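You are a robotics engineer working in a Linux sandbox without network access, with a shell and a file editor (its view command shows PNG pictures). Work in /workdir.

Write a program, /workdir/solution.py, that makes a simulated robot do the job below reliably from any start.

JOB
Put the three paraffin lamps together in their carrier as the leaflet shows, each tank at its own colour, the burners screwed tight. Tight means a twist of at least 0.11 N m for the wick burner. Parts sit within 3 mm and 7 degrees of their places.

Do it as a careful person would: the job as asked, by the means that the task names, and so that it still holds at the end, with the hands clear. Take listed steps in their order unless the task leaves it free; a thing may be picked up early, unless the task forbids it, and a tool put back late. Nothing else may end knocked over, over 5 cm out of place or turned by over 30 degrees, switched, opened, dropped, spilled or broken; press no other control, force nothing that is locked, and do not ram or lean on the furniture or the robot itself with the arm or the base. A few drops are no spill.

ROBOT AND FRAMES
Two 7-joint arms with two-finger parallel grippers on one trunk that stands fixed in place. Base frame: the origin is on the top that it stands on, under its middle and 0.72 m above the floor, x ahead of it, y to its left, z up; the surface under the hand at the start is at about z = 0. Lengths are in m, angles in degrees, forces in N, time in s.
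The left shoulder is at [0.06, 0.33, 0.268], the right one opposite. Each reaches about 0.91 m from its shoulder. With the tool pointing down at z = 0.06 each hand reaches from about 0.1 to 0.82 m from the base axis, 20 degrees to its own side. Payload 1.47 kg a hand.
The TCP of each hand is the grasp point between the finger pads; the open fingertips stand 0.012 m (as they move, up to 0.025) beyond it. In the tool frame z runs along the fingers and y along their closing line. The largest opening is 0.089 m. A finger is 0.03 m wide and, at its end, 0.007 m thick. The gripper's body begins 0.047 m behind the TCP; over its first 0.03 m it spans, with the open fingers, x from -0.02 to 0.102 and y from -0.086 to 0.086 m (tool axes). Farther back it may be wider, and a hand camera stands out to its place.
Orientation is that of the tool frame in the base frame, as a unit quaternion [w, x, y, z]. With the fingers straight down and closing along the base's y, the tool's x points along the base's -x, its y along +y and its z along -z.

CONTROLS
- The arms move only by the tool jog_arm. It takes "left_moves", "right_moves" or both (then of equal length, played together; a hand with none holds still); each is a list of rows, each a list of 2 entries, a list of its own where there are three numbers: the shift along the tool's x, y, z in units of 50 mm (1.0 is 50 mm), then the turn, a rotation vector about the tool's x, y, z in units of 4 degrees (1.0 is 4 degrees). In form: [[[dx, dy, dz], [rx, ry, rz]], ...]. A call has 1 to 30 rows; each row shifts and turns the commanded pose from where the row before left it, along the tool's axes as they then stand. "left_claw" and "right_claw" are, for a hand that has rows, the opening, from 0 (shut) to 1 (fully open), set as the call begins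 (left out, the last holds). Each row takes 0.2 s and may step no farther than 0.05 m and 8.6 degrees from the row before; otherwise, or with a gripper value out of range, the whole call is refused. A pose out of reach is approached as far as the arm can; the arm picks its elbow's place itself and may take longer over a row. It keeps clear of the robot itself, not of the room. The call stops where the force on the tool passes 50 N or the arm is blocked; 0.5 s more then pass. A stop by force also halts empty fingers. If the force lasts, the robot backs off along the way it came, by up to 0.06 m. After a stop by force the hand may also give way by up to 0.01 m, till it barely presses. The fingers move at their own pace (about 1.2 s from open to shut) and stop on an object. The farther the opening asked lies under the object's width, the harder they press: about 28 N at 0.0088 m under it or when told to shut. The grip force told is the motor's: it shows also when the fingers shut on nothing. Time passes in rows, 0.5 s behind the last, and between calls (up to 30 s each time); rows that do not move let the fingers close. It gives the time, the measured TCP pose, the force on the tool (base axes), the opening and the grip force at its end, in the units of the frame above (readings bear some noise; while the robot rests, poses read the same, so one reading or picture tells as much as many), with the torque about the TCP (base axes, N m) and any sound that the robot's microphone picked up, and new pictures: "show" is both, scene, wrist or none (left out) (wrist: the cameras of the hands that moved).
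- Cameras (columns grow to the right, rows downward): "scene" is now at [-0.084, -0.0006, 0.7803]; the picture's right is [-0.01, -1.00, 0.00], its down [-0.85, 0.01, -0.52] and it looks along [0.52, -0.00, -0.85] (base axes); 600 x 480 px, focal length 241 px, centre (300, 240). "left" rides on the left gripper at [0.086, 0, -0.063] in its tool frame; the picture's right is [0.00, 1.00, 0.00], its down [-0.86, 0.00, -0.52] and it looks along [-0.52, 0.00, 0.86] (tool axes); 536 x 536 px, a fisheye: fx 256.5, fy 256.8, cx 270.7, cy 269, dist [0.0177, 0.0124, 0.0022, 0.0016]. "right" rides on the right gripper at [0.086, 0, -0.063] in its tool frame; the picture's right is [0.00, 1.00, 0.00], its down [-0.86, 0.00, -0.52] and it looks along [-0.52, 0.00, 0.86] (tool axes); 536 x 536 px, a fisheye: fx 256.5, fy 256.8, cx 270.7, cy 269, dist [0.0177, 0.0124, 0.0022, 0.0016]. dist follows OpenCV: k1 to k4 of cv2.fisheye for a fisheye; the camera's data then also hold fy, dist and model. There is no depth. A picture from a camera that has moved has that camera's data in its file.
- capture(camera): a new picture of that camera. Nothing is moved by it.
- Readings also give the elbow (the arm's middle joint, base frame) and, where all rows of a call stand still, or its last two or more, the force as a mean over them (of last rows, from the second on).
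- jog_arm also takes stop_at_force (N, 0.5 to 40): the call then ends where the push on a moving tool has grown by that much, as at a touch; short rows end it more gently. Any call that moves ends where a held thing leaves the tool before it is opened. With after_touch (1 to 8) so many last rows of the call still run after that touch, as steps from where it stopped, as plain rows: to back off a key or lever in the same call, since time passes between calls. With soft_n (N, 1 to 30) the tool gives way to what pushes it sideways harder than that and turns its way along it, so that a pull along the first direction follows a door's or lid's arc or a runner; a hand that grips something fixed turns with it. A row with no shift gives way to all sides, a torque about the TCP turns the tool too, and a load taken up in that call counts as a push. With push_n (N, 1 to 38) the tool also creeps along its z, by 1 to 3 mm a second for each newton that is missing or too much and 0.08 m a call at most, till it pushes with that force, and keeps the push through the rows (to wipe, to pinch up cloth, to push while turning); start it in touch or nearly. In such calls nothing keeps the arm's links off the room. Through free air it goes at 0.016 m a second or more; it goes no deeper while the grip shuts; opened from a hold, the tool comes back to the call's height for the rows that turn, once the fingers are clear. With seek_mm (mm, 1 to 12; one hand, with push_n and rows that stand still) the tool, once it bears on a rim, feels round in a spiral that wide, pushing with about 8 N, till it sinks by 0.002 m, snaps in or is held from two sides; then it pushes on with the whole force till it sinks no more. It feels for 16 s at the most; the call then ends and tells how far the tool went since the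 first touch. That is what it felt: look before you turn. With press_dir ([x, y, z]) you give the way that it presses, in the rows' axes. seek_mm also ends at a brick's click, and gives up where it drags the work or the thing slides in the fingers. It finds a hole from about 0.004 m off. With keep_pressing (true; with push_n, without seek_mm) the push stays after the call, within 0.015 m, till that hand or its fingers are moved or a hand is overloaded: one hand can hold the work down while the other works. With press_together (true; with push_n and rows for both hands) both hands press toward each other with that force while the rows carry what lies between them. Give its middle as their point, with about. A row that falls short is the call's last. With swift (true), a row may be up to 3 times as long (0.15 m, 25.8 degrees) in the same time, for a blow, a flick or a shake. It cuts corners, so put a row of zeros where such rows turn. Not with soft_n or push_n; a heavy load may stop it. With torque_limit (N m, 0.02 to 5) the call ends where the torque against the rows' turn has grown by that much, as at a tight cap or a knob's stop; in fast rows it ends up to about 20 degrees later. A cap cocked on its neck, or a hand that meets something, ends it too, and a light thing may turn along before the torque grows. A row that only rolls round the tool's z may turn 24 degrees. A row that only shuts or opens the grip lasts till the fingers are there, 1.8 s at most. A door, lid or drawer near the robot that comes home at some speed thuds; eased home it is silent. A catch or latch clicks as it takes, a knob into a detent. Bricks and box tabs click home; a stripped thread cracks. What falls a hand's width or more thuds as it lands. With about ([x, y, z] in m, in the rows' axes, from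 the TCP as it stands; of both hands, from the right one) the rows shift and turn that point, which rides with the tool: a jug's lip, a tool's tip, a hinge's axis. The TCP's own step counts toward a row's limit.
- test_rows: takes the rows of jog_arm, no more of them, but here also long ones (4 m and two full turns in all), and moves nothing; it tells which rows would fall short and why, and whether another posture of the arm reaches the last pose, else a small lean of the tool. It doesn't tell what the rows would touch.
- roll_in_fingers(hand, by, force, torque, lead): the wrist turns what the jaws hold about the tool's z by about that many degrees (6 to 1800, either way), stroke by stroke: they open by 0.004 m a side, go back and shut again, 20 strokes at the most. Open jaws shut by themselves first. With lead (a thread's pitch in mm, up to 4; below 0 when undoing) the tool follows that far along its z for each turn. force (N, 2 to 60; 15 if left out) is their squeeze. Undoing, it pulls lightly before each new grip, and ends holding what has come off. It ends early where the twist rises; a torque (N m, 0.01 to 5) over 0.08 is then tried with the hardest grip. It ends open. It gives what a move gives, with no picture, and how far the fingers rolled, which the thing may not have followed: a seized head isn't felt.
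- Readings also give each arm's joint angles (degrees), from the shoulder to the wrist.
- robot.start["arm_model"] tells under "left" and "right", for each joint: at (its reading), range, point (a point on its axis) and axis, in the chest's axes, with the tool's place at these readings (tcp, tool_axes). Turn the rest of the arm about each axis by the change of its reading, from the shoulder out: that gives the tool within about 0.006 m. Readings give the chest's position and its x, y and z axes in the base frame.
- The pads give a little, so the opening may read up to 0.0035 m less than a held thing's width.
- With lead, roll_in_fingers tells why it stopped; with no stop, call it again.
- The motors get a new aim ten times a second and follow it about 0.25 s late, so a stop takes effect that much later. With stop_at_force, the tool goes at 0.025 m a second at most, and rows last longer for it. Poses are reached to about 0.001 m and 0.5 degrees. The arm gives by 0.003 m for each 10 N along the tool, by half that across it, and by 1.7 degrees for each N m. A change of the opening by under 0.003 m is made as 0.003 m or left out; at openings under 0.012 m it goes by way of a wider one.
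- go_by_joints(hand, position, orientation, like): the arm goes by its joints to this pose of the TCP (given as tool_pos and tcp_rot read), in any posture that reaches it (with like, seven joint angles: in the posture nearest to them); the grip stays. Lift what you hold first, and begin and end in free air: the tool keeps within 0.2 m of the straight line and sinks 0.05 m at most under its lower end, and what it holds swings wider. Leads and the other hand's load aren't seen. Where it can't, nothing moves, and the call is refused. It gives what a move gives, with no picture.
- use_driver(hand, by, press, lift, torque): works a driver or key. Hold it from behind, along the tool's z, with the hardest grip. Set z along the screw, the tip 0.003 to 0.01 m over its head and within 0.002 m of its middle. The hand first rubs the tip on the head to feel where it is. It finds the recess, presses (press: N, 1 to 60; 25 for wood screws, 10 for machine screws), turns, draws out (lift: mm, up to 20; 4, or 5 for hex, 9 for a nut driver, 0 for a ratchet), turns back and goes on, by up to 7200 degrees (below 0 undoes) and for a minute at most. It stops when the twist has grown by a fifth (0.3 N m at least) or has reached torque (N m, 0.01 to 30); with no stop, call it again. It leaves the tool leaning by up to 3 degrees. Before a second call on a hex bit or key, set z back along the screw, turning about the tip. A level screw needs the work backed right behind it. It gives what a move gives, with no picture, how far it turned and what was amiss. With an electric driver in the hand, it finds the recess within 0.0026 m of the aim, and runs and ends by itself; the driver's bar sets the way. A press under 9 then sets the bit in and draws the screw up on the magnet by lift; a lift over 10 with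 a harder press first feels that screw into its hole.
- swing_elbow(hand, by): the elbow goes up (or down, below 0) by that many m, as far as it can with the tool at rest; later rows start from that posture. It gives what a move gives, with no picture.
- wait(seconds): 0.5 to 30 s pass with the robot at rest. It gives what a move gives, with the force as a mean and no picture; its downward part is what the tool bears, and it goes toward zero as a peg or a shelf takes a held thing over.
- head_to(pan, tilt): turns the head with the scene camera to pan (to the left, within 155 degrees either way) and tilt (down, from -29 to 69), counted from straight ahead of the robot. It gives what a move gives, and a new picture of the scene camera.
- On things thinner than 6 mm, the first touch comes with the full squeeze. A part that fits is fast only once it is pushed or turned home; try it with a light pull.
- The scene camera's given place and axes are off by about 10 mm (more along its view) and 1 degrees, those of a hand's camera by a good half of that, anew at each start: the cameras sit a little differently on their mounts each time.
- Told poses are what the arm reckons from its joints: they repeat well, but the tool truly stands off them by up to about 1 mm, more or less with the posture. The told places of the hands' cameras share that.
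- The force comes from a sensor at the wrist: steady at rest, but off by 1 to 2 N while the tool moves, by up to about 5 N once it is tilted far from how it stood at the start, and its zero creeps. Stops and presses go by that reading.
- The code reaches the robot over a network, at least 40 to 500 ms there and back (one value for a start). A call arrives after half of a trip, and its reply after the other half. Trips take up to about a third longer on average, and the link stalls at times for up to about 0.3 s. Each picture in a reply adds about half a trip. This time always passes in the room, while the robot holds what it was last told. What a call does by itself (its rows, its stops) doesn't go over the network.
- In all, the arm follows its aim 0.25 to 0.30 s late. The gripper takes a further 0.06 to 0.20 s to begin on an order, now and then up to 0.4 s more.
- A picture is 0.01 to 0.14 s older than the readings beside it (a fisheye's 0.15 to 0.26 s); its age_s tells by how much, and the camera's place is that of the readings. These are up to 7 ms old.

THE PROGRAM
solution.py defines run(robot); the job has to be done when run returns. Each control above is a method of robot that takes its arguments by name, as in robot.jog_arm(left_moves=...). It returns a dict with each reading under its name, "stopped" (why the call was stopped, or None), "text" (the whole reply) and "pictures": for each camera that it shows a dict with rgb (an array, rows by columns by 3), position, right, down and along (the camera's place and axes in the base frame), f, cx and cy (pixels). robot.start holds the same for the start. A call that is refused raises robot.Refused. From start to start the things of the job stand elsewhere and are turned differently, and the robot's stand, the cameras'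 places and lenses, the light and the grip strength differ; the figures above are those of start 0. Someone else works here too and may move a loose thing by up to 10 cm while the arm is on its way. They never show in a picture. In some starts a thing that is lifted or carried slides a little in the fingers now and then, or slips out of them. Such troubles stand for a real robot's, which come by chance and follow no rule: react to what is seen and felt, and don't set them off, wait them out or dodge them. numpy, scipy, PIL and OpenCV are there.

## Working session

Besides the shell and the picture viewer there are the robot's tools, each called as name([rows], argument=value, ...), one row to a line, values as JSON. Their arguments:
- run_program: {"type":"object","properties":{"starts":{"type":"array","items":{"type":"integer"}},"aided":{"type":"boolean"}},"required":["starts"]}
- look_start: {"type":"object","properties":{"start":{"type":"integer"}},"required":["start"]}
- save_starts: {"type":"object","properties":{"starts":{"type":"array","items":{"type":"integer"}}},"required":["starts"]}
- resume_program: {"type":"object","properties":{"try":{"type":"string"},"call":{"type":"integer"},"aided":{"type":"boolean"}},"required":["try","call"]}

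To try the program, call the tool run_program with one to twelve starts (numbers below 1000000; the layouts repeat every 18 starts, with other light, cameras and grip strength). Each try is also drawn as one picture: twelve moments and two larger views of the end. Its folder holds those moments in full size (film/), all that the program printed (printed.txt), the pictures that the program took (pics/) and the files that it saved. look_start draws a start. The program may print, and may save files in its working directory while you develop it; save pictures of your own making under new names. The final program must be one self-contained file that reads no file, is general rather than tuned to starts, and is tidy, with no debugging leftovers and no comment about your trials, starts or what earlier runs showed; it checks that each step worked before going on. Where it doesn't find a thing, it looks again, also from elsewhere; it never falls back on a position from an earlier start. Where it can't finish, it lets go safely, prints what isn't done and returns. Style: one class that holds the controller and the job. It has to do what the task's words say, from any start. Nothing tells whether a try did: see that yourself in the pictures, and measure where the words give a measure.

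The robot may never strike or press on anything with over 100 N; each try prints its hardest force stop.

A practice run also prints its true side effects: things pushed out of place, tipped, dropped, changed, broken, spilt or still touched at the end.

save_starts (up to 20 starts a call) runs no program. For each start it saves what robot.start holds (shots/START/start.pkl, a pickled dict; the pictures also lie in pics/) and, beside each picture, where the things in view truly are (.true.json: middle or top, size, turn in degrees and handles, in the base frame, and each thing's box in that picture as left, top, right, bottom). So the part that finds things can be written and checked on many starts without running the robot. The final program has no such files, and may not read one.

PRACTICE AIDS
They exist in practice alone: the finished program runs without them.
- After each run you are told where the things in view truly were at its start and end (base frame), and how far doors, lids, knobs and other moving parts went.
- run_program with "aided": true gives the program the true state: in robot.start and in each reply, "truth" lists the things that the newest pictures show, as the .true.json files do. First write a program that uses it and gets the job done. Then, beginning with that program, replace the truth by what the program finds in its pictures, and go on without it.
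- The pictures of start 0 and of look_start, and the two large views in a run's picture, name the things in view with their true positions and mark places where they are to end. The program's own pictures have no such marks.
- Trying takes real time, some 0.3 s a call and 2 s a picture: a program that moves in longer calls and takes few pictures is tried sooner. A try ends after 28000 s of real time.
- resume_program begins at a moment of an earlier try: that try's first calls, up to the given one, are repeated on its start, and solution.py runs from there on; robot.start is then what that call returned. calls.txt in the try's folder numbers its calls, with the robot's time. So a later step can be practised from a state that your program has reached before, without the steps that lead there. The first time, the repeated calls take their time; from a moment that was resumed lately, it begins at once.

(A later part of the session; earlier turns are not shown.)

```bash
cd /workdir; cat dev/t_job.py; cat dev/lg.sh; cat dev/replay.py; cat dev/refl1.py
```

```text
    # dev
import pickle, time, traceback
np.set_printoptions(precision=4,suppress=True,linewidth=200)
def kind_of(t):
    n=t['name']
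    if 'rail' in n or 'rack' in n or 'board' in n: return None
    return n.split()[0]+' tank' if 'tank' in n else 'burner' if 'wick' in n else 'dome' if 'dome' in n else 'chimney' if 'glass' in n else 'reflector' if 'reflector' in n else 'carrier' if 'carrier' in n else None
CEN=dict(tank=[.0053,0,.023],burner=[0,0,.03],dome=[0,0,.0125],chimney=[0,0,.048],reflector=[0,0,.0465],carrier=[0,0,.026])
def mm(v): return '['+' '.join('%.1f'%(x*1e3) for x in v)+']'
def six(d): return mm(d[:3,3])+'<'+' '.join('%.1f'%x for x in Rotation.from_matrix(d[:3,:3]).as_rotvec(degrees=True))+'>'
class Logged(LampJob):
    def __init__(s,robot):
        s.log=open('log.txt','w'); s.snaps=open('snaps.pkl','wb'); s.t0=time.time(); s.ncall=0; s.truth=robot.start.get('truth') or []; s.errors=0; s.story=[]
        super().__init__(robot); pickle.dump({k:v for k,v in robot.start.items() if k!='pictures'},s.snaps)
    def note(s,*a): print(*a,file=s.log); s.log.flush()
    def say(s,*a): s.note('**',*a); s.story.append(' '.join(map(str,a)))
    def command(s,name,**k):
        t=time.time(); h=k.get('hand') or k.get('camera') or ('left' if 'left_moves' in k else 'right'); s.ncall+=1
        try: o=super().command(name,**k)
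        except s.robot.Refused as e:
            s.say('REFUSED',s.ncall,name); s.note(h,'from',s.reading[h+'_joint angles'],'to',np.round(k.get('like',[]),1).tolist(),np.round(k.get('position',[]),3),str(e)[:300]); raise
        r=s.reading; extra={a:(round(b,3) if isinstance(b,float) else b) for a,b in k.items() if a not in('hand','position','orientation','like','camera') and not a.endswith('_moves')}
        s.truth=o.get('truth') or s.truth; off=np.abs(np.array(k['like'])-r[h+'_joint angles']).max() if 'like' in k else 0
        s.note(' ',s.ncall,'%.1f'%r['clock'],name[:4],h[0],r[h+'_tool_pos'],np.round(r[h+'_joint angles']).astype(int).tolist(),'w',r[h+'_gripper_width'],'F',r[h+'_contact_force'],extra or '','OFF %s'%np.round(k['like']).astype(int).tolist() if off>12 else '',(o.get('stopped') or '')[:160],[(a,b) for a,b in o.items() if 'sound' in a or 'hear' in a] or '')
        if name=='roll_in_fingers' or 'heard' in o['text'] or 'thud' in o['text']: s.note('TEXT',o['text'][:900].replace('\n',' '))
        if o.get('stopped') and 'as much as was asked' not in o['stopped'] and name!='roll_in_fingers': s.say('STOPPED',s.ncall,name,o['stopped'][:70])
        if o.get('pictures'):
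            for hand,p in o['pictures'].items():
                pickle.dump(dict(call=s.ncall,hand=hand,pic={a:b for a,b in p.items() if a!='rgb'},truth=o.get('truth'),reading={a:b for a,b in r.items() if a not in('pictures','truth','text')},
                    things=[vars(t) for t in s.things],held={a:[i for i,t in enumerate(s.things) if t is b] for a,b in s.held.items()},correction=s.correction,stack=[f.name for f in traceback.extract_stack()[-7:-1]]),s.snaps); s.snaps.flush()
        return o
    def true(s,part,pose=None,frame=None):
        pose=part.pose if pose is None else pose; c=apply(pose,CEN[family(part.kind)]); T=[t for t in s.truth if kind_of(t)==part.kind]
        if not T: return 'unseen'
        t=min(T,key=lambda t:np.linalg.norm(t['centre']-c)); d=t['centre']-c
        return 'true-est '+mm(d if frame is None else d@frame[:3,:3])+' tilt %d/%.1f yaw %d/%.1f'%(t['tilt'],tilt(pose),t['yaw'],heading(pose[:3,0])-90)
    def survey(s):
        super().survey(); s.note('SURVEY',s.missing(),[six(s.correction[h]) for h in HANDS])
        for t in s.things[1:]: s.note('   ',t.kind,six(t.pose),round(getattr(t,'likeness',0),2))
        if s.missing(): s.say('missing',s.missing())
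    def plan(s,part,place,hands):
        t=time.process_time(); p=super().plan(part,place,hands)
        s.note('PLAN',part.kind,middle(part).round(3),'tilt %.0f'%tilt(part.pose),p and(p.hand,'pitch',p.pitch,'cost %.1f'%p.cost,p.final,p.centred),'cpu %.1f'%(time.process_time()-t))
        if p is None: s.say('NOPLAN',s.ncall,part.kind)
        return p
    def travel(s,h,g):
        r=super().travel(h,g)
        if not r: s.say('NOROUTE',s.ncall,h); s.note(np.degrees(g).round())
        return r
    def identify(s,part,poses,views):
        r=super().identify(part,poses,views)
        if not s.unexplored: s.note('IDENT',part.kind,'%.2f'%part.likeness,s.true(part))
        return r
    def search(s,*a): s.say('SEARCH',s.ncall,s.missing()); super().search(*a); s.say('->',s.ncall,s.missing())
    def grasp(s,part,plan):
        r=super().grasp(part,plan); T=s.tool(plan.hand)
        s.note('GRASP',r,s.opening(plan.hand),r and six(part.grip@plan.grip),r and s.true(part,T@part.grip,T))
        if not r: s.say('MISSED',s.ncall,part.kind)
        return r
    def measure_held(s,view):
        part=s.held[view.hand]; g=part.grip; before=s.true(part,view.tool@g,view.tool); super().measure_held(view); c=CEN[family(part.kind)]
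        s.note('HELD',part.kind,'prior:',before,'| moved',mm(apply(part.grip,c)-apply(g,c)),'foot',mm(part.grip[:3,3]-g[:3,3]),'like %.2f'%s.likeness(part,part.pose,[view]),'| reading-view',six(invert(view.tool)@s.tool(view.hand)))
    def measure_base(s,place,view):
        b=s.base(place); P=b.pose; r=super().measure_base(place,view)
        s.note('BASE',b.kind,r,six(invert(level(P))@level(b.pose)),'like %.2f'%s.likeness(b,b.pose,[view]),s.true(b))
        if not r: s.say('CARRIER MOVED',s.ncall)
        return r
    def lower(s,hand,goal,entry,push):
        g=super().lower(hand,goal,entry,push); part=s.held[hand]; s.note('LOWER',part.kind,'gap %.1f'%(g*1e3),'off',mm(((s.tool(hand)@part.grip)-goal)[:2,3]),s.true(part,s.tool(hand)@part.grip))
        if g>STEPS[family(part.kind)].slack: s.say('rim',s.ncall,family(part.kind),'%.0f'%(g*1e3))
        return g
    def screw(s,hand):
        z=s.tool(hand)[2,3]; r=super().screw(hand); s.note('SCREW',r,'sank %.1f'%((z-s.tool(hand)[2,3])*1e3))
        if not r: s.say('NOT TIGHT',s.ncall)
        return r
    def confirm(s,place,part,view):
        n=s.ncall; r=super().confirm(place,part,view); s.note('CONFIRM',place.paint,part.kind,r,six(invert(s.seat(place))@part.pose),'like %.2f'%s.likeness(part,part.pose,[view]),s.true(part,s.seat(place)))
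        if not r or s.ncall>n: s.say('confirm',s.ncall,part.kind,r)
        return r
    def install(s,part,place):
        s.note('INSTALL',place.paint,place.step,s.reading['clock'])
        try: super().install(part,place)
        except (Stuck,s.robot.Refused): raise
        except Exception:
            s.errors+=1; s.say('ERROR',s.ncall,traceback.format_exc()[-400:])
            if s.errors>2 or any(s.held.values()): raise Stuck('errors')
def run(robot):
    j=Logged(robot)
    try: j.run()
    finally: print('real',round(time.time()-j.t0),'sim',j.reading['clock'],'calls',j.ncall,'; '.join(j.story)[:900])
#!/bin/bash
# usage: lg.sh run from to [all]
f=$(ls -d /workdir/runs/$1*)/log.txt
awk -v a=$2 -v b=$3 '/^  [0-9]+ [0-9.]+ /{n=$1} n>=a&&n<=b' $f | sed -e 's/true-est/t-e/g; s/ | reading-view.*//; s/; the commanded pose.*//; s/the push on the tool grew by as much as was asked.*/TOUCH/; s/  */ /g' | { [ -z "$4" ] && grep -v '^ [0-9]* [0-9.]* ' || cat; } | cut -c1-${W:-230}
import sys; sys.path.insert(0,'/workdir/dev')
from draw import *
import copy,types
exec(src(),globals())
CEN=dict(tank=[.0053,0,.023],burner=[0,0,.03],dome=[0,0,.0125],chimney=[0,0,.048],reflector=[0,0,.0465],carrier=[0,0,.026])
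def kind_of(t):
    n=t['name']
    if 'rail' in n or 'rack' in n or 'board' in n: return None
    return n.split()[0]+' tank' if 'tank' in n else 'burner' if 'wick' in n else 'dome' if 'dome' in n else 'chimney' if 'glass' in n else 'reflector' if 'reflector' in n else 'carrier' if 'carrier' in n else None
def mm(v): return '['+' '.join('%.1f'%(x*1e3) for x in v)+']'
def six(d): return mm(d[:3,3])+'<'+' '.join('%.1f'%x for x in Rotation.from_matrix(d[:3,:3]).as_rotvec(degrees=True))+'>'
class Run:
    def __init__(s,name):
        s.dir=glob.glob(f'/workdir/runs/{name}')[0]; f=open(s.dir+'/snaps.pkl','rb'); L=[]
        try:
            while 1: L.append(pickle.load(f))
        except EOFError: pass
        s.start=L[0]; s.snaps=L[1:]; P=[p for p in sorted(glob.glob(s.dir+'/pics/*.png')) if not os.path.basename(p).startswith('000')]
        for a,p in zip(s.snaps,P): a['file']=p
        s.by={a['call']:a for a in s.snaps}; s.j=None
    def rgb(s,c): return cv2.imread(s.by[c]['file'])[:,:,::-1].copy()
    def job(s,c):
        a=s.by[c]
        if s.j is None:
            class R:
                start=s.start
                class Refused(Exception): pass
            s.j=LampJob(R())
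        j=s.j; j.reading=a['reading']; j.things=[Record(**t) for t in copy.deepcopy(a['things'])]; j.correction=dict(a['correction']); j.unexplored=False
        j.held={h:(j.things[i[0]] if i else None) for h,i in a['held'].items()}
        for t in j.things:
            if t.kind in('room','carrier'): setattr(j,t.kind,t)
        return j
    def view(s,c):
        a=s.by[c]; j=s.j; r=j.reading; j.reading=a['reading']; v=j.make_view(a['hand'],dict(a['pic'],rgb=s.rgb(c))); j.reading=r; return v
    def truth(s,c,kind,near=None):
        T=[t for t in s.by[c]['truth'] if kind_of(t)==kind]
        return T if near is None else min(T,key=lambda t:np.linalg.norm(np.array(t['centre'])-near)) if T else None
def true_pose(t):
    k=family(kind_of(t)); return shift(*t['centre'])@turn('z',t['yaw']+90)@shift(*-np.array(CEN[k]))
def crop(view,point,half=0.05,size=300,draw=(),job=None,maps=None):
    c=project(view,np.asarray(point)); r=half/np.linalg.norm(point-view.pose[:3,3])*view.focal[0]; k=size/2/r
    M=np.array([[k,0,size/2-k*c[0]],[0,k,size/2-k*c[1]]]); base=view.rgb if maps is None else np.dstack([view.maps[COLOURS.index(m)] for m in maps])
    im=cv2.warpAffine(base,M,(size,size),flags=cv2.INTER_CUBIC)
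    for kind,pose,col in draw:
        p,o,_=outline(kind,apply(invert(pose),view.pose[:3,3])); px=project(view,apply(pose,p))@M[:,:2].T+M[:,2]
        for x,y in px: cv2.circle(im,(int(round(x)),int(round(y))),1,col,-1)
    return im
exec(open('/workdir/dev/replay.py').read())
ims=[]
for name,calls in (('013_start51',(331,333)),('013_start50',(259,261)),('013_start50',(275,277))):
    R=Run(name); j=R.job(calls[1]); V=[R.view(c) for c in calls]; part=min([t for t in j.things if t.kind=='reflector'],key=lambda t:np.linalg.norm(t.pose[:3,3]-V[1].tool[:3,3]))
    P0=part.pose; j.identify(part,[P0],V); P=true_pose(R.truth(calls[1],'reflector',V[1].tool[:3,3]))
    print(six(invert(P)@P0),six(invert(P)@part.pose),part.likeness,j.likeness(part,P,V))
    for v in V:
        at=apply(P,[0,0,.05])
        ims.append(crop(v,at,.045,320,[('reflector',part.pose,(255,0,0))])); ims.append(crop(v,at,.045,320,maps=('brass','rim','black')))
save('a.png',grid(ims,4))
```

```bash
cd /workdir; cat dev/sim.py dev/simlog.py; cat dev/tplan.py; cat dev/stats.py; ls runs view; df -h /workdir | tail -1
```

```text
import sys; sys.path.insert(0,'/workdir/dev')
from draw import *
exec(src(),globals())
from mock import Mock
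import time
RGB={'red':(170,25,30),'green':(30,130,70),'blue':(50,80,170),'brass':(205,165,40),'copper':(175,80,40),'black':(15,12,10),'white':(215,215,215),'board':(165,120,95),'rim':(200,200,200),None:(120,85,65)}
class Sim(Mock):
    def __init__(s,n,events=()):
        super().__init__(n%18); s.events=dict(events); s.rng=np.random.default_rng(n); s.hold={h:None for h in HANDS}; s.grasps=0; s.pics=0
        s.world=[Record(**d) for d in pickle.load(open(f'/workdir/dev/world{n}.pkl','rb'))]; s.car=s.world[2]
        for t in s.world:
            if t.kind in LOOKS and tilt(t.pose)<8 and 'tank' not in t.kind: t.pose=level(t.pose)
            if t.kind=='burner' and tilt(t.pose)<8: t.pose[2,3]=0.011
        s.err={h:nudge(s.rng.normal(size=6)*[.003,.003,.003,.005,.005,.005]) for h in HANDS}; s.rays={}; s.cams=s.start['pictures']
        s.job=LampJob(s); s.start=dict(s.start,pictures={h:s.picture(h) for h in HANDS})
    def pose(s,h):
        w,x,y,z=s.r[h+'_tcp_rot']; return nudge(np.r_[s.r[h+'_tool_pos'],Rotation.from_quat([x,y,z,w]).as_rotvec()])
    def picture(s,h):
        p=dict(s.cams[h]); T=s.pose(h); told=T@CAMERA_MOUNT; C=told@s.err[h]; s.pics+=1
        if h not in s.rays:
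            g=np.stack(np.meshgrid(np.arange(536.),np.arange(536.)),-1).reshape(-1,2); d=(g-[p['cx'],p['cy']])/[p['f'],p['fy']]; r=np.linalg.norm(d,axis=1); a=np.linspace(0,1.7,500)
            th=np.interp(r,a*np.polyval(np.r_[p['dist'][::-1],1],a**2),a); s.rays[h]=np.c_[unit(d)*np.sin(th)[:,None],np.cos(th)].astype(np.float32)
        R=s.rays[h]@C[:3,:3].T; eye=C[:3,3]; z=np.where(R[:,2]<0,-eye[2]/np.minimum(R[:,2],-1e-6),9); im=np.where(z[:,None]<2,[[205,170,125]],[[70,75,60]]).astype(np.float32)
        v=Record(pose=C,lens=np.r_[p['dist'][::-1],1],focal=np.array([p['f'],p['fy']]),centre=np.array([p['cx'],p['cy']]))
        for t in sorted(s.world,key=lambda t:t.kind=='chimney'):
            if t.kind in('room','stand'): continue
            c=mesh(t.kind).corners; m=apply(t.pose,(c.min(0)+c.max(0))/2)-eye; rad=np.linalg.norm(np.ptp(c,axis=0))/2
            I=np.flatnonzero((m@m-np.maximum(R@m,0)**2<rad**2))
            for i in np.array_split(I,len(I)//8000+1):
                if not len(i): continue
                D=depths(t.kind,apply(invert(t.pose),eye),R[i]@t.pose[:3,:3]); d=D.min(1); k=D.argmin(1); ok=d<z[i]
                if t.kind=='chimney': im[i[ok]]*=[0.72,0.8,0.8]; continue
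                im[i[ok]]=np.array([RGB[q.colour] for q in SHAPES[t.kind]])[k[ok]]; z[i[ok]]=d[ok]
        im=im.reshape(536,536,3).astype(np.uint8); a=np.linspace(0,6.29,40)
        for t in s.world:
            if t.kind in('chimney','reflector'):
                P=np.c_[.0136*np.cos(a),.0136*np.sin(a),0*a+.096] if t.kind=='chimney' else np.c_[0*a,.0262*np.cos(a),.0665+.0262*np.sin(a)]
                cv2.polylines(im,[(project(v,apply(t.pose,P))*16).round().astype(np.int32)],True,(235,240,240),2,cv2.LINE_AA,4)
        for b in gripper_balls(s.r[h+'_gripper_width'])[:]:
            q=apply(T,b[:3]); d=np.linalg.norm(q-eye)
            if d>1.6*b[3]: cv2.circle(im,tuple(project(v,q).round().astype(int).tolist()),int(b[3]/d*256),(20,20,22),-1)
        im=(cv2.GaussianBlur(im,(0,0),0.7)+s.rng.normal(size=im.shape)*2).clip(0,255).astype(np.uint8); s.last=im
        p.update(rgb=im,position=told[:3,3].tolist(),right=told[:3,0].tolist(),down=told[:3,1].tolist(),along=told[:3,2].tolist()); return p
    def seats(s,kind):
        st=STEPS[family(kind)]
        if 'tank' in kind: return [s.car.pose@shift(y=y)@st.seat for y in POCKETS.values()]
        return [t.pose@st.seat for t in s.world if family(t.kind)==st.base and getattr(t,'seated',0)]
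    def sync(s):
        s.r['stopped']=None; s.r['pictures']={}
        for h in HANDS:
            if s.hold[h]: s.hold[h].pose=s.pose(h)@s.hold[h].grip
    def go_by_joints(s,hand,**k):
        before=s.pose(hand); super().go_by_joints(hand,**k); s.sync(); t=s.hold[hand]; e=s.events.get(s.grasps)
        if t and e in('drop','lie','slide'):
            s.events.pop(s.grasps); print('   EVENT',e,t.kind)
            if e=='slide': t.grip=shift(z=0.004)@t.grip; s.sync()
            else:
                s.drop(t,blend(before,s.pose(hand),0.4)[:2,3],e=='lie'); s.hold[hand]=None; s.r[hand+'_gripper_width']=0.0; s.r['stopped']='the thing left the fingers'
        if not t and e=='move':
            t=min([t for t in s.world if t.kind in LOOKS and not getattr(t,'seated',0) and t.kind!='reflector'],key=lambda t:np.linalg.norm(middle(t)-s.pose(hand)[:3,3]))
            if np.linalg.norm(middle(t)-s.pose(hand)[:3,3])<0.13: s.events.pop(s.grasps); print('   EVENT move',t.kind); s.drop(t,middle(t)[:2],False)
        if not t and e=='carrier':
            s.events.pop(s.grasps); print('   EVENT carrier'); d=shift(-0.03,0.04)@s.car.pose@turn('z',8)@invert(s.car.pose)
            for u in s.world:
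                if u is s.car or getattr(u,'seated',0): u.pose=d@u.pose
        return s.r
    def drop(s,t,xy,lie):
        so=[q for u in s.world if u is not t and u.kind!='room' for q in placed(u.pose,SHAPES[u.kind])]
        for i in range(300):
            a=s.rng.uniform(0,7); p=xy+s.rng.uniform(0.04,0.1+i/2000)*np.array([np.cos(a),np.sin(a)])
            if distance(np.r_[p,0][None],so)[0]>0.045 and abs(p[1]-s.car.pose[1,3])<0.55: break
        P=[q for q in resting_poses(t.kind,p,0) if (tilt(q)>5)==(lie or t.kind in('burner','reflector'))]; t.pose=P[s.rng.integers(len(P))]; print('     now at',t.pose[:3,3],round(tilt(t.pose)))
    def jog_arm(s,show=None,stop_at_force=None,**k):
        h='left' if 'left_moves' in k else 'right'; w0=s.r[h+'_gripper_width']; super().jog_arm(**k); s.sync(); t=s.hold[h]
        if h+'_claw' in k and k[h+'_claw']==0 and not t:
            for u in s.world:
                if u.kind in LOOKS:
                    st=STEPS[family(u.kind)]; g=invert(s.pose(h))@u.pose; q=apply(g,UP*st.height)
                    if abs(q[0])<0.012 and abs(q[1])<0.012 and -0.01<q[2]<0.026:
                        side=st.sides[-1 if abs(g[1,0])>0.7 else 0]; u.grip=shift(y=-apply(g,[side[1],0,st.height])[1])@g; s.hold[h]=u; s.r[h+'_gripper_width']=side[2]; s.grasps+=1; s.sync()
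        elif h+'_claw' in k and t and k[h+'_claw']*.089>w0:
            s.hold[h]=None; t.seated=0
            for S in s.seats(t.kind):
                if np.linalg.norm((S-t.pose)[:3,3])<0.0025: t.seated=1
        elif stop_at_force and t:
            st=STEPS[family(t.kind)]; lift=-apply(t.pose,mesh(t.kind).corners)[:,2].min()
            for S in s.seats(t.kind):
                d=np.linalg.norm((S-t.pose)[:2,3])
                if d<0.02: lift=S[2,3]-t.pose[2,3]+(0.005*(t.kind=='burner') if d<(0.0015 if t.kind in('chimney','reflector') else 0.003) else st.entry)
            if lift>0: s.r[h+'_tool_pos']=(np.array(s.r[h+'_tool_pos'])+lift*UP).tolist(); s.sync(); s.r['stopped']='the force changed by as much as was asked'
        if show: s.r['pictures']={h:s.picture(h)}
        return s.r
    def roll_in_fingers(s,hand,**k):
        s.r=dict(s.r); s.r[hand+'_tool_pos']=(np.array(s.r[hand+'_tool_pos'])-0.005*UP).tolist(); s.sync(); s.hold[hand].seated=1; s.hold[hand]=None; s.r[hand+'_gripper_width']+=0.008
        s.r['text']='the twist rose to the torque asked for'; return s.r
class J(LampJob):
    def install(s,part,place):
        t=time.time(); n=s.robot.pics; super().install(part,place); print(' ',place.paint,place.step,'OK' if place.part else '--',s.robot.pics-n,end=';',flush=True)
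    def plan(s,part,place,hands):
        r=super().plan(part,place,hands)
        if r is None:
            print(' NOPLAN',part.kind,middle(part).round(3),round(tilt(part.pose)),round(heading(part.pose[:3,2])),hands,end='')
            pickle.dump(([vars(t) for t in s.things],s.reading,[i for i,t in enumerate(s.things) if t is part][0],s.seat(place)),open(f'/tmp/noplan{sys.argv[1]}.pkl','wb'))
        return r
    def travel(s,h,g):
        r=super().travel(h,g)
        if not r: print(' NOROUTE',h,np.degrees(s.joints(h)).round(),np.degrees(g).round(),end='')
        return r
    def search(s,*a): print(' SEARCH',s.missing(),end=''); super().search(*a); print(' ->',s.missing())
    def survey(s):
        super().survey(); print(' survey',s.missing(),[round(np.abs(s.correction[h]-s.robot.err[h]).max()*1e3,1) for h in HANDS])
if __name__=='__main__':
    m=Sim(int(sys.argv[1]),eval(sys.argv[2]) if len(sys.argv)>2 else ()); save('a.png',m.last); j=J(m); m.job=j; t0=time.time(); j.run()
    print('seated',sum(getattr(t,'seated',0) for t in m.world),'calls',m.n,'pics',m.pics,'cpu',round(time.time()-t0))
import os; os.chdir('/tmp')
exec(open('/workdir/dev/sim.py').read().split('class J(')[0]); exec(open('/workdir/dev/t_job.py').read().split('\n',1)[1])
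m=Sim(int(sys.argv[1]),eval(sys.argv[2]) if len(sys.argv)>2 else ()); m.r['text']=''; j=Logged(m); m.job=j; j.run(); print(j.story)
import sys; sys.path.insert(0,'/workdir/dev')
from draw import *
exec(src(),globals())
from mock import Mock
import time
class J(LampJob):
    def look(s,hand,opening=None):
        if opening is not None: s.set_opening(hand,opening)
        s.looks+=1
        if s.held[hand]: s.held[hand].pose=s.tool(hand)@s.held[hand].grip
        return Record(hand=hand,tool=s.tool(hand),pose=s.tool(hand)@CAMERA_MOUNT)
    def set_opening(s,hand,o,**k): return super().set_opening(hand,s.w if o==0 else o)
    def grasp(s,part,plan):
        s.w=plan.width; s.txt+=' | %s %s t%d p%d c%.1f%s'%(family(part.kind)[0],plan.hand[0],tilt(part.pose),plan.pitch,plan.cost,'' if plan.final else ' STAND%d'%tilt(plan.goals[0])); return super().grasp(part,plan)
    def inspect(s,part,views):
        if len(views)<2: s.txt+=' ONEVIEW'
        else: s.sep.append(angle(views[0].pose[:3,3]-middle(part),views[1].pose[:3,3]-middle(part)))
        if tilt(part.pose)<4 and len(spins(part.kind))>2: part.pose=shift(*part.pose[:3,3])
        return True
    def measure_base(s,*a): return True
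    def measure_held(s,*a): pass
    def confirm(s,place,part,view): part.pose=s.seat(place); return True
    def screw(s,h): return True
    def lower(s,hand,goal,entry,push):
        s.glide(hand,goal@invert(s.held[hand].grip)); return 0
    def survey(s):
        s.things=[Record(**d) for d in pickle.load(open(f'/workdir/dev/world{s.n}.pkl','rb'))]; s.room,s.carrier=s.things[1:3]
        for h in HANDS: s.rise(h,max(0,0.33-s.tool(h)[2,3]))
        s.unexplored=False
    def travel(s,h,g):
        r=super().travel(h,g); s.travels+=1
        if not r: s.txt+=' NOROUTE'
        return r
    def plan(s,part,place,hands):
        r=super().plan(part,place,hands)
        if r is None: s.txt+=' NOPLAN(%s)'%part.kind
        return r
for n in map(int,sys.argv[1:]):
    m=Mock(n%18); j=J(m); m.job=j; j.n=n; j.txt=''; j.looks=j.travels=0; j.sep=[]; t0=time.time()
    j.run(); print(n,j.txt,'\n    calls',m.n,'travels',j.travels,'looks',j.looks,'sep',round(min(j.sep)),'cpu %.0f'%(time.time()-t0),flush=True)
import re,glob,sys,numpy as np
np.set_printoptions(precision=2,suppress=True,linewidth=200)
num=r'(-?[\d.]+)'; V=r'\[%s %s %s\]'%(num,num,num); S={}
for d in sorted(glob.glob(f'/workdir/runs/{sys.argv[1]}*')):
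    first=False; n=0
    for l in open(d+'/log.txt'):
        m=re.match(r'  (\d+) ',l)
        if m: n=int(m[1])
        if l.startswith('GRASP True'): first=True; g=re.search('true-est '+V+r' tilt (\d+)/'+num,l)
        if l.startswith('HELD') and first:
            m=re.search(r'HELD (.*) prior: true-est '+V+r' tilt (\d+)/'+num+r'.*moved '+V+r'.*like '+num,l)
            if not m: continue
            k=m[1].split()[-1]; e=np.array(m.groups()[1:4],float); mv=np.array(m.groups()[6:9],float); ge=np.array(g.groups()[:3],float) if g else e*0
            if np.abs(e-ge).max()>2 : print('SLIDE',d[-11:],n,k,'grasp',ge,'held',e,'tilt',g and g[4],g and g[5],'->',m[5],m[6],'moved',mv,m[10])
            else: S.setdefault(k,[]).append(np.r_[e,e-mv])
        if l.startswith('LOWER') and first:
            first=False; m=re.search(r'LOWER (.*) gap '+num,l); S.setdefault('gap '+m[1].split()[-1],[]).append([float(m[2])])
for k,v in S.items():
    v=np.array(v)
    if k[:3]=='gap': print(k,np.sort(v[:,0]).round().astype(int))
    else: print(k,len(v),'mean',v.mean(0),'sd',v.std(0))
runs:
002_start1
003_start0
004_start0
005_start0
006_start0
007_start0
008_start0
009_start21
009_start33
010_start21
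011_start19
011_start20
011_start21
011_start23
011_start24
011_start26
011_start27
011_start28
011_start30
011_start31
011_start33
011_start35
012_start0
013_start36
013_start37
013_start38
013_start39
013_start40
013_start43
013_start44
013_start47
013_start49
013_start50
013_start51
013_start52
014_start39
015_start39

view:
a.png
b.png
burner.png
c.png
chimney.png
d.png
dome.png
plan19.png
plan20.png
plan21.png
plan23.png
plan24.png
plan26.png
plan27.png
plan28.png
plan30.png
plan31.png
plan33.png
plan35.png
reflector.png
sheet0.png
sheet1.png
tank.png
/dev/vda        252G  2.8G   79G   4% /
```

```bash
cd /workdir; grep -h -B3 -A6 'roll' runs/013_start37/log.txt | cut -c1-330 | head -40; echo; grep -h "^TEXT" runs/013_start37/log.txt | head -2; ls runs/013_start37 ; grep -i roll runs/013_start37/calls.txt | head
```

```text
  112 223.8 jog_ l [0.306, -0.1317, 0.1254] [55, 17, 8, 113, -3, 50, -76] w 0.042 F [-0.2, 0.0, -0.4]    
  113 226.1 jog_ l [0.3057, -0.1313, 0.0967] [54, 20, 8, 114, -3, 46, -75] w 0.042 F [-0.3, 0.5, 0.9] {'stop_at_force': 5}  stopped in row 3 (left hand): the force on the tool changed by as much as was asked; the commanded pose now lies on the row's line, as far along as the tool got 
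LOWER burner gap 4.6 off [-0.4 0.1] true-est [-0.3 -0.7 0.4] tilt 0/0.5 yaw -129/-129.4
  114 291.3 roll l [0.307, -0.131, 0.0939] [14, 31, 53, 112, -33, 53, -166] w 0.0636 F [-0.1, -0.3, 0.0] {'by': 1500, 'force': 20, 'torque': 0.16, 'lead': 2.0}   
TEXT clock: 291.3 left_tool_pos: [0.307, -0.131, 0.0939] left_tcp_rot: [-0.001, 0.572, 0.82, 0.009] left_contact_force: [-0.1, -0.3, 0.0] left_mean force: [-0.18, -0.17, -0.07] left_ft_torque: [0.04, 0.01, 0.0] left_gripper_width: 0.0636 left_finger_force: 0.0 left_joint angles: [14.4, 31.4, 52.9, 112.5, -32.6, 52.7, -165.5] lef
  115 315.6 roll l [0.3062, -0.1309, 0.094] [28, 25, 36, 113, -20, 49, -77] w 0.0636 F [-0.5, -0.1, -0.2] {'by': 1500, 'force': 20, 'torque': 0.16, 'lead': 2.0}  the twist at the wrist rose to the torque asked for 
TEXT clock: 315.6 left_tool_pos: [0.3062, -0.1309, 0.094] left_tcp_rot: [0.002, -0.235, 0.972, 0.007] left_contact_force: [-0.5, -0.1, -0.2] left_mean force: [-0.47, -0.03, -0.06] left_ft_torque: [0.01, -0.06, 0.0] left_gripper_width: 0.0636 left_finger_force: 0.1 left_joint angles: [28.3, 24.7, 36.5, 113.4, -19.9, 48.8, -77.0] 
SCREW True sank 2.7
  116 316.9 jog_ l [0.306, -0.1306, 0.1542] [26, 19, 40, 110, -15, 57, -80] w 0.0636 F [-0.6, 0.0, -0.2]    
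  117 317.9 jog_ l [0.306, -0.1309, 0.1539] [26, 19, 40, 110, -15, 57, -80] w 0.0636 F [-0.6, 0.2, 0.0] {'show': 'wrist'}   
CONFIRM blue burner True [0.6 1.2 0.0]<0.0 -0.0 -60.0> like 0.40 true-est [0.5 0.5 -0.0] tilt 0/0.0 yaw -121/-89.8
INSTALL green burner 317.9
PLAN burner [0.341 0.302 0.029] tilt 62 ('left', 'pitch', 0, 'cost 3.9', True, True) cpu 0.1
--
  132 342.1 jog_ l [0.3055, -0.0348, 0.1231] [29, 3, 27, 132, -2, 45, -142] w 0.042 F [-0.4, 0.0, -0.5]    
  133 344.4 jog_ l [0.305, -0.0341, 0.0959] [29, 7, 27, 134, -5, 40, -141] w 0.042 F [-0.2, 0.1, 0.3] {'stop_at_force': 5}  stopped in row 3 (left hand): the force on the tool changed by as much as was asked; the commanded pose now lies on the row's line, as far along as the tool got 
LOWER burner gap 5.7 off [-0.4 0.3] true-est [0.2 -1.0 -0.8] tilt 0/0.1 yaw -32/69.6
  134 407.9 roll l [0.3055, -0.034, 0.0928] [19, 8, 37, 134, -8, 40, -149] w 0.0631 F [-0.4, 0.1, -0.1] {'by': 1500, 'force': 20, 'torque': 0.16, 'lead': 2.0}   
TEXT clock: 407.9 left_tool_pos: [0.3055, -0.034, 0.0928] left_tcp_rot: [0.0, 0.265, 0.964, 0.001] left_contact_force: [-0.4, 0.1, -0.1] left_mean force: [-0.43, 0.16, -0.13] left_ft_torque: [-0.03, -0.04, 0.0] left_gripper_width: 0.0631 left_finger_force: 0.2 left_joint angles: [18.7, 8.0, 37.4, 133.9, -7.6, 40.0, -149.0] left_
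  135 433.8 roll l [0.3065, -0.034, 0.0925] [9, 10, 48, 134, -12, 41, -80] w 0.0628 F [-0.6, 0.1, 0.1] {'by': 1500, 'force': 20, 'torque': 0.16, 'lead': 2.0}  the twist at the wrist rose to the torque asked for 
TEXT clock: 433.8 left_tool_pos: [0.3065, -0.034, 0.0925] left_tcp_rot: [0.002, -0.307, 0.952, 0.003] left_contact_force: [-0.6, 0.1, 0.1] left_mean force: [-0.53, 0.19, -0.12] left_ft_torque: [-0.02, -0.08, -0.01] left_gripper_width: 0.0628 left_finger_force: 0.1 left_joint angles: [8.6, 9.8, 47.5, 133.5, -11.6, 40.7, -79.6] le
SCREW True sank 3.4
  136 435.1 jog_ l [0.3058, -0.0341, 0.1527] [6, 0, 50, 130, 0, 50, -88] w 0.0628 F [-0.5, 0.2, 0.1]    
  137 436.0 jog_ l [0.3058, -0.0341, 0.1524] [6, 0, 50, 130, 0, 50, -88] w 0.0628 F [-0.5, 0.2, 0.3] {'show': 'wrist'}   
CONFIRM green burner True [0.1 0.3 0.0]<0.0 -0.0 -140.0> like 0.48 true-est [-0.2 -0.7 -0.0] tilt 0/0.0 yaw -30/-90.3
INSTALL red burner 436.0
PLAN burner [0.497 0.24  0.022] tilt 74 ('left', 'pitch', -10, 'cost 11.5', True, False) cpu 1.0
--
  160 480.5 jog_ l [0.3054, 0.0624, 0.0964] [23, -8, 25, 149, 5, 38, -16] w 0.0528 F [-0.4, 0.1, 0.0] {'stop_at_force': 8}   
  161 482.3 jog_ l [0.3054, 0.0625, 0.0964] [23, -8, 25, 149, 5, 38, -16] w 0.0428 F [-0.4, 0.1, 0.4] {'left_claw': 0.0}   
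GRASP True 0.0428 [0.5 0.0 0.5]<-0.0 -0.1 0.0> true-est [0.3 -0.2 0.3] tilt 0/0.2 yaw -80/-90.0
  162 548.3 roll l [0.3063, 0.0615, 0.0933] [37, -7, 10, 150, 3, 37, -156] w 0.064 F [-0.2, 0.0, -0.1] {'by': 1500, 'force': 20, 'torque': 0.16, 'lead': 2.0}   
TEXT clock: 548.3 left_tool_pos: [0.3063, 0.0615, 0.0933] left_tcp_rot: [0.001, 0.184, 0.983, -0.005] left_contact_force: [-0.2, 0.0, -0.1] left_mean force: [-0.42, 0.09, -0.22] left_ft_torque: [-0.01, -0.03, 0.0] left_gripper_width: 0.064 left_finger_force: 0.1 left_joint angles: [37.2, -6.9, 10.3, 149.5, 2.7, 36.9, -155.9] lef
  163 571.9 roll l [0.3055, 0.0614, 0.0926] [22, -7, 26, 149, 6, 37, 41] w 0.0636 F [-0.8, -0.1, -0.1] {'by': 1500, 'force': 20, 'torque': 0.16, 'lead': 2.0}  the twist at the wrist rose to the torque asked for 
TEXT clock: 571.9 left_tool_pos: [0.3055, 0.0614, 0.0926] left_tcp_rot: [0.004, 1.0, -0.017, -0.004] left_contact_force: [-0.8, -0.1, -0.1] left_mean force: [-0.68, -0.04, 0.0] left_ft_torque: [0.0, -0.12, 0.0] left_gripper_width: 0.0636 left_finger_force: 0.1 left_joint angles: [22.0, -7.2, 25.8, 149.2, 6.2, 37.4, 40.6] left_el
SCREW True sank 3.8
  164 573.3 jog_ l [0.3057, 0.0613, 0.1531] [23, -16, 24, 145, 9, 50, 38] w 0.0636 F [-0.5, 0.0, 0.3]    
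  165 574.2 jog_ l [0.3058, 0.0612, 0.1527] [23, -16, 24, 145, 9, 50, 38] w 0.0636 F [-0.6, 0.1, 0.3] {'show': 'wrist'}   
CONFIRM red burner True [0.1 0.1 -0.0]<-0.0 0.0 60.0> like 0.44 true-est [0.6 -0.3 -0.0] tilt 0/0.0 yaw -79/-89.7
INSTALL red dome 574.2

TEXT clock: 291.3 left_tool_pos: [0.307, -0.131, 0.0939] left_tcp_rot: [-0.001, 0.572, 0.82, 0.009] left_contact_force: [-0.1, -0.3, 0.0] left_mean force: [-0.18, -0.17, -0.07] left_ft_torque: [0.04, 0.01, 0.0] left_gripper_width: 0.0636 left_finger_force: 0.0 left_joint angles: [14.4, 31.4, 52.9, 112.5, -32.6, 52.7, -165.5] left_elbow: [0.224, 0.245, 0.5019] right_tool_pos: [0.4856, -0.3497, 0.5166] right_tcp_rot: [-0.068, 0.986, 0.148, 0.028] right_contact_force: [0.1, 0.3, 0.4] right_mean force: [-0.03, 0.23, 0.25] right_ft_torque: [-0.05, 0.02, 0.0] right_gripper_width: 0.0888 right_finger_force: 0.0 right_joint angles: [90.8, -8.9, -87.6, 67.9, -1.0, 110.0, -14.4] right_elbow: [0.113, -0.3731, 0.5581] chest position: [0.0001, 0.0002, 0.2679] chest axes: [[1.0, 0.0, 0.0], [0.0, 1.0, 0.0], [0.0, 0.0, 1.0]] head pan, tilt: [-7.6, 59.2] fingers rolled: 1010.0 strokes: 7
TEXT clock: 315.6 left_tool_pos: [0.3062, -0.1309, 0.094] left_tcp_rot: [0.002, -0.235, 0.972, 0.007] left_contact_force: [-0.5, -0.1, -0.2] left_mean force: [-0.47, -0.03, -0.06] left_ft_torque: [0.01, -0.06, 0.0] left_gripper_width: 0.0636 left_finger_force: 0.1 left_joint angles: [28.3, 24.7, 36.5, 113.4, -19.9, 48.8, -77.0] left_elbow: [0.187, 0.2259, 0.5172] right_tool_pos: [0.4856, -0.3497, 0.5166] right_tcp_rot: [-0.068, 0.986, 0.148, 0.028] right_contact_force: [-0.1, 0.1, 0.2] right_mean force: [-0.03, 0.25, 0.24] right_ft_torque: [-0.02, -0.01, -0.01] right_gripper_width: 0.0888 right_finger_force: 0.2 right_joint angles: [90.8, -9.0, -87.6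, 67.9, -1.0, 110.0, -14.4] right_elbow: [0.113, -0.3731, 0.5581] chest position: [0.0001, 0.0002, 0.2679] chest axes: [[1.0, 0.0, 0.0], [0.0, 1.0, 0.0], [0.0, 0.0, 1.0]] head pan, tilt: [-7.6, 59.2] fingers rolled: 69.0 strokes: 3 stopped: the tw
calls.txt
film
film.png
log.txt
pics
printed.txt
snaps.pkl
solution.py
114 291.3 s roll_in_fingers
115 315.6 s roll_in_fingers
134 407.9 s roll_in_fingers
135 433.8 s roll_in_fingers
162 548.3 s roll_in_fingers
163 571.9 s roll_in_fingers
```

```bash
cd /workdir; for r in 36 40 52; do echo == $r; grep -n -E "INSTALL|SCREW|LOWER burner|HELD burner|GRASP|PLAN burner|IDENT burner|\*\*" runs/013_start$r/log.txt | sed -n '/burner/,$p' | sed -e 's/ | reading-view.*//' | cut -c1-190 | head -32; done
```

```text
== 36
159:INSTALL blue burner 212.5
160:PLAN burner [0.222 0.318 0.051] tilt 6 ('left', 'pitch', -10, 'cost 9.1', True, False) cpu 0.4
166:IDENT burner 0.61 true-est [-1.0 0.5 -0.2] tilt 0/0.0 yaw -92/-90.0
167:PLAN burner [0.222 0.317 0.051] tilt 0 ('left', 'pitch', -10, 'cost 8.7', True, False) cpu 0.5
170:GRASP True 0.0429 [-0.1 0.0 0.0]<-0.0 -0.0 0.0> true-est [-0.9 -0.2 0.4] tilt 0/0.0 yaw -92/-89.9
176:HELD burner prior: true-est [0.5 -0.3 -0.3] tilt 0/0.2 yaw -112/-110.1 | moved [-0.1 0.1 0.0] foot [-0.0 0.1 0.0] like 0.39
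179:LOWER burner gap 4.7 off [0.5 0.2] true-est [-0.3 0.4 0.3] tilt 0/0.2 yaw -113/-110.3
183:INSTALL blue burner 242.8
184:PLAN burner [ 0.255 -0.081  0.078] tilt 0 ('left', 'pitch', 0, 'cost 2.4', True, True) cpu 0.1
189:IDENT burner 0.33 true-est [-1.4 0.6 -1.7] tilt 0/6.2 yaw -113/-99.9
190:PLAN burner [ 0.255 -0.081  0.08 ] tilt 6 ('left', 'pitch', 0, 'cost 2.3', True, True) cpu 0.1
193:GRASP True 0.0429 [0.0 0.0 0.1]<-0.0 -0.1 -0.0> true-est [-0.8 0.3 1.6] tilt 0/6.2 yaw -113/-99.9
198:HELD burner prior: true-est [-1.7 0.0 2.0] tilt 5/0.3 yaw -103/-90.3 | moved [0.1 0.0 1.3] foot [0.1 0.0 1.3] like 0.22
201:LOWER burner gap 16.3 off [0.0 -0.5] true-est [-1.9 0.5 -0.3] tilt 7/0.3 yaw -103/-90.4
202:** rim 133 burner 16
206:HELD burner prior: true-est [-1.8 0.6 0.7] tilt 7/0.2 yaw -103/-90.3 | moved [-0.0 0.0 -0.1] foot [-0.0 0.0 -0.1] like 0.20
209:LOWER burner gap 16.2 off [0.0 -0.2] true-est [-1.9 0.4 -0.2] tilt 8/0.2 yaw -102/-90.4
210:** rim 137 burner 16
214:HELD burner prior: true-est [-1.9 0.7 0.1] tilt 8/0.2 yaw -102/-90.3 | moved [-0.0 0.0 -0.1] foot [-0.0 0.0 -0.1] like 0.18
217:LOWER burner gap 16.3 off [0.1 -0.0] true-est [-2.0 0.7 -0.3] tilt 8/0.3 yaw -102/-90.4
218:** rim 141 burner 16
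222:HELD burner prior: true-est [-1.6 -0.2 -0.2] tilt 8/0.2 yaw -102/-90.4 | moved [-0.0 0.0 -0.2] foot [-0.0 0.0 -0.2] like 0.18
225:LOWER burner gap 16.4 off [0.6 -0.6] true-est [-2.1 1.0 -0.4] tilt 8/0.3 yaw -102/-90.4
226:** rim 145 burner 16
230:HELD burner prior: true-est [-2.0 0.3 0.7] tilt 8/0.3 yaw -102/-90.4 | moved [-0.0 0.0 -0.3] foot [-0.0 0.0 -0.3] like 0.17
233:LOWER burner gap 16.3 off [-0.5 -0.8] true-est [-1.8 0.8 -0.3] tilt 8/0.3 yaw -102/-90.4
234:** rim 149 burner 16
238:HELD burner prior: true-est [-2.0 -0.1 1.0] tilt 8/0.2 yaw -102/-90.3 | moved [-0.0 0.0 -0.4] foot [-0.0 0.0 -0.4] like 0.16
241:LOWER burner gap 17.1 off [-0.0 0.2] true-est [-1.7 1.1 -1.1] tilt 8/0.2 yaw -102/-90.4
242:** rim 153 burner 17
246:HELD burner prior: true-est [-1.6 0.6 0.7] tilt 8/0.2 yaw -102/-90.4 | moved [-0.0 0.0 0.0] foot [-0.0 0.0 0.0] like 0.17
249:LOWER burner gap 17.2 off [0.6 0.2] true-est [-2.4 0.6 -0.3] tilt 9/0.1 yaw -102/-90.2
== 40
148:INSTALL blue burner 190.0
149:PLAN burner [0.233 0.314 0.053] tilt 18 ('left', 'pitch', -20, 'cost 9.5', True, False) cpu 0.7
154:IDENT burner 0.59 true-est [-0.1 1.1 -0.5] tilt 0/0.0 yaw -92/-90.0
155:PLAN burner [0.233 0.313 0.052] tilt 0 ('left', 'pitch', -10, 'cost 8.4', True, False) cpu 0.4
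158:IDENT burner 0.65 true-est [1.5 -0.1 1.4] tilt 0/0.0 yaw -92/-90.0
159:PLAN burner [0.231 0.314 0.05 ] tilt 0 ('left', 'pitch', -10, 'cost 8.5', True, False) cpu 0.4
162:GRASP True 0.0428 [0.9 -0.0 0.8]<0.0 0.1 0.0> true-est [1.2 0.4 -1.6] tilt 0/0.1 yaw -92/-90.0
168:HELD burner prior: true-est [0.7 -0.8 -1.5] tilt 0/0.2 yaw -132/-130.1 | moved [-0.1 0.0 -1.0] foot [-0.1 0.0 -1.0] like 0.37
171:LOWER burner gap 4.4 off [-0.0 0.5] true-est [1.4 -0.5 0.6] tilt 0/0.1 yaw -133/-130.7
175:INSTALL blue burner 221.0
176:PLAN burner [ 0.255 -0.081  0.077] tilt 0 ('left', 'pitch', 0, 'cost 2.4', True, True) cpu 0.2
181:IDENT burner 0.38 true-est [-0.5 0.1 -1.3] tilt 0/10.7 yaw -133/-101.7
182:PLAN burner [ 0.255 -0.082  0.079] tilt 11 ('left', 'pitch', 0, 'cost 2.4', True, True) cpu 0.2
185:GRASP True 0.0432 [0.7 0.0 0.4]<-0.0 0.3 -0.0> true-est [-1.2 1.4 1.0] tilt 0/10.7 yaw -133/-101.8
190:HELD burner prior: true-est [-1.3 1.1 1.2] tilt 10/0.1 yaw -121/-90.3 | moved [0.0 0.0 0.4] foot [0.0 0.0 0.4] like 0.19
193:LOWER burner gap 20.0 off [0.2 -0.6] true-est [-1.4 0.2 -1.0] tilt 9/0.2 yaw -121/-90.3
194:** rim 127 burner 20
198:HELD burner prior: true-est [-1.2 0.5 1.2] tilt 10/0.1 yaw -121/-90.3 | moved [-0.0 0.0 0.2] foot [-0.0 0.0 0.2] like 0.18
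201:LOWER burner gap 17.8 off [-0.2 -1.5] true-est [-1.2 -0.4 0.1] tilt 8/0.2 yaw -122/-91.0
202:** rim 131 burner 18
206:HELD burner prior: true-est [-0.8 0.1 -0.0] tilt 8/0.1 yaw -122/-90.8 | moved [-0.0 0.0 -0.1] foot [-0.1 0.0 -0.1] like 0.20
209:LOWER burner gap 15.7 off [0.3 -1.3] true-est [-0.5 0.0 0.2] tilt 8/0.3 yaw -121/-90.5
210:** rim 135 burner 16
214:HELD burner prior: true-est [-0.8 0.9 -0.3] tilt 8/0.2 yaw -121/-90.4 | moved [-0.0 -0.0 0.1] foot [-0.1 -0.0 0.1] like 0.20
217:LOWER burner gap 15.7 off [0.1 -1.8] true-est [-0.2 -0.4 0.3] tilt 8/0.3 yaw -121/-90.5
218:** rim 139 burner 16
222:HELD burner prior: true-est [-0.2 0.5 -0.1] tilt 7/0.1 yaw -122/-90.4 | moved [-0.0 0.0 -0.1] foot [-0.0 0.0 -0.1] like 0.20
225:LOWER burner gap 16.1 off [0.9 -0.9] true-est [-0.3 -0.7 -0.1] tilt 7/0.3 yaw -122/-90.5
226:** rim 143 burner 16
230:HELD burner prior: true-est [0.1 0.8 0.2] tilt 5/0.5 yaw -121/-90.0 | moved [-0.0 0.0 -0.3] foot [-0.0 0.0 -0.3] like 0.21
233:LOWER burner gap 17.0 off [-0.5 -0.3] true-est [-0.6 -0.5 -0.1] tilt 7/0.4 yaw -121/-90.1
234:** rim 147 burner 17
== 52
146:INSTALL blue burner 203.1
147:PLAN burner [0.35  0.293 0.05 ] tilt 5 ('left', 'pitch', 0, 'cost 3.2', True, True) cpu 0.2
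152:IDENT burner 0.63 true-est [-0.3 0.2 -0.3] tilt 0/0.0 yaw -90/-90.0
153:PLAN burner [0.35  0.293 0.051] tilt 0 ('left', 'pitch', 0, 'cost 2.9', True, True) cpu 0.2
156:GRASP True 0.0419 [0.0 0.0 0.0]<0.0 0.2 0.0> true-est [-0.2 0.2 0.3] tilt 0/0.1 yaw -90/-89.9
161:HELD burner prior: true-est [1.9 -0.0 1.6] tilt 0/0.2 yaw -149/-149.8 | moved [0.2 -0.0 1.9] foot [0.2 -0.0 1.9] like 0.46
164:LOWER burner gap 4.3 off [0.7 0.5] true-est [-1.6 -0.4 0.7] tilt 1/0.2 yaw -149/-150.3
169:SCREW True sank 3.4
173:INSTALL green burner 318.0
174:PLAN burner [0.243 0.351 0.027] tilt 63 ('left', 'pitch', 0, 'cost 4.5', True, True) cpu 0.1
182:IDENT burner 0.45 true-est [0.1 0.3 -0.8] tilt 62/64.3 yaw -65/-179.0
183:PLAN burner [0.244 0.351 0.029] tilt 64 ('left', 'pitch', 0, 'cost 3.7', True, True) cpu 0.1
186:GRASP True 0.0419 [-0.1 0.0 -0.3]<0.0 -0.2 0.0> true-est [-0.8 -0.4 0.1] tilt 62/64.3 yaw -65/-178.9
193:HELD burner prior: true-est [-0.4 -0.5 0.2] tilt 2/0.2 yaw 171/69.8 | moved [-0.1 0.1 -0.5] foot [-0.1 0.1 -0.5] like 0.44
196:LOWER burner gap 4.8 off [0.5 -0.0] true-est [-0.1 -0.6 0.2] tilt 0/0.5 yaw 171/69.3
201:SCREW True sank 3.7
205:INSTALL red burner 441.0
206:PLAN burner [0.531 0.35  0.021] tilt 62 ('left', 'pitch', -20, 'cost 8.5', True, False) cpu 0.1
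213:IDENT burner 0.77 true-est [-0.2 -0.3 -0.2] tilt 62/62.3 yaw -67/-241.9
214:PLAN burner [0.531 0.35  0.021] tilt 62 ('left', 'pitch', -20, 'cost 8.2', True, False) cpu 0.1
217:GRASP True 0.0419 [0.2 0.0 0.4]<-0.0 -0.4 -0.0> true-est [-0.3 0.1 0.0] tilt 62/62.3 yaw -67/-242.4
224:HELD burner prior: true-est [-0.4 0.3 0.3] tilt 0/0.2 yaw 19/-150.0 | moved [0.0 -0.0 0.2] foot [0.0 -0.0 0.2] like 0.59
227:LOWER burner gap 4.8 off [0.1 0.0] true-est [-0.3 -0.0 0.2] tilt 0/0.1 yaw 19/-149.6
231:INSTALL red burner 473.1
232:PLAN burner [0.305 0.111 0.078] tilt 0 ('left', 'pitch', 0, 'cost 2.9', True, True) cpu 0.1
237:IDENT burner 0.40 true-est [-2.3 0.6 -2.8] tilt 0/8.4 yaw 19/-104.4
238:PLAN burner [0.306 0.111 0.081] tilt 8 ('left', 'pitch', 0, 'cost 2.6', True, True) cpu 0.1
241:GRASP True 0.0429 [0.0 0.0 0.0]<0.0 0.1 -0.0> true-est [-1.7 0.7 2.6] tilt 0/8.5 yaw 20/-104.6
246:HELD burner prior: true-est [-1.6 0.5 3.1] tilt 8/0.1 yaw 15/-109.9 | moved [0.0 0.0 0.9] foot [0.0 0.0 0.9] like 0.21
249:LOWER burner gap 18.5 off [-0.9 -0.6] true-est [-1.9 1.6 -1.5] tilt 10/0.1 yaw 15/-109.9
250:** rim 161 burner 18
254:HELD burner prior: true-est [-2.4 0.4 1.9] tilt 10/0.1 yaw 15/-109.9 | moved [-0.0 0.0 0.1] foot [-0.0 0.0 0.1] like 0.17
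```

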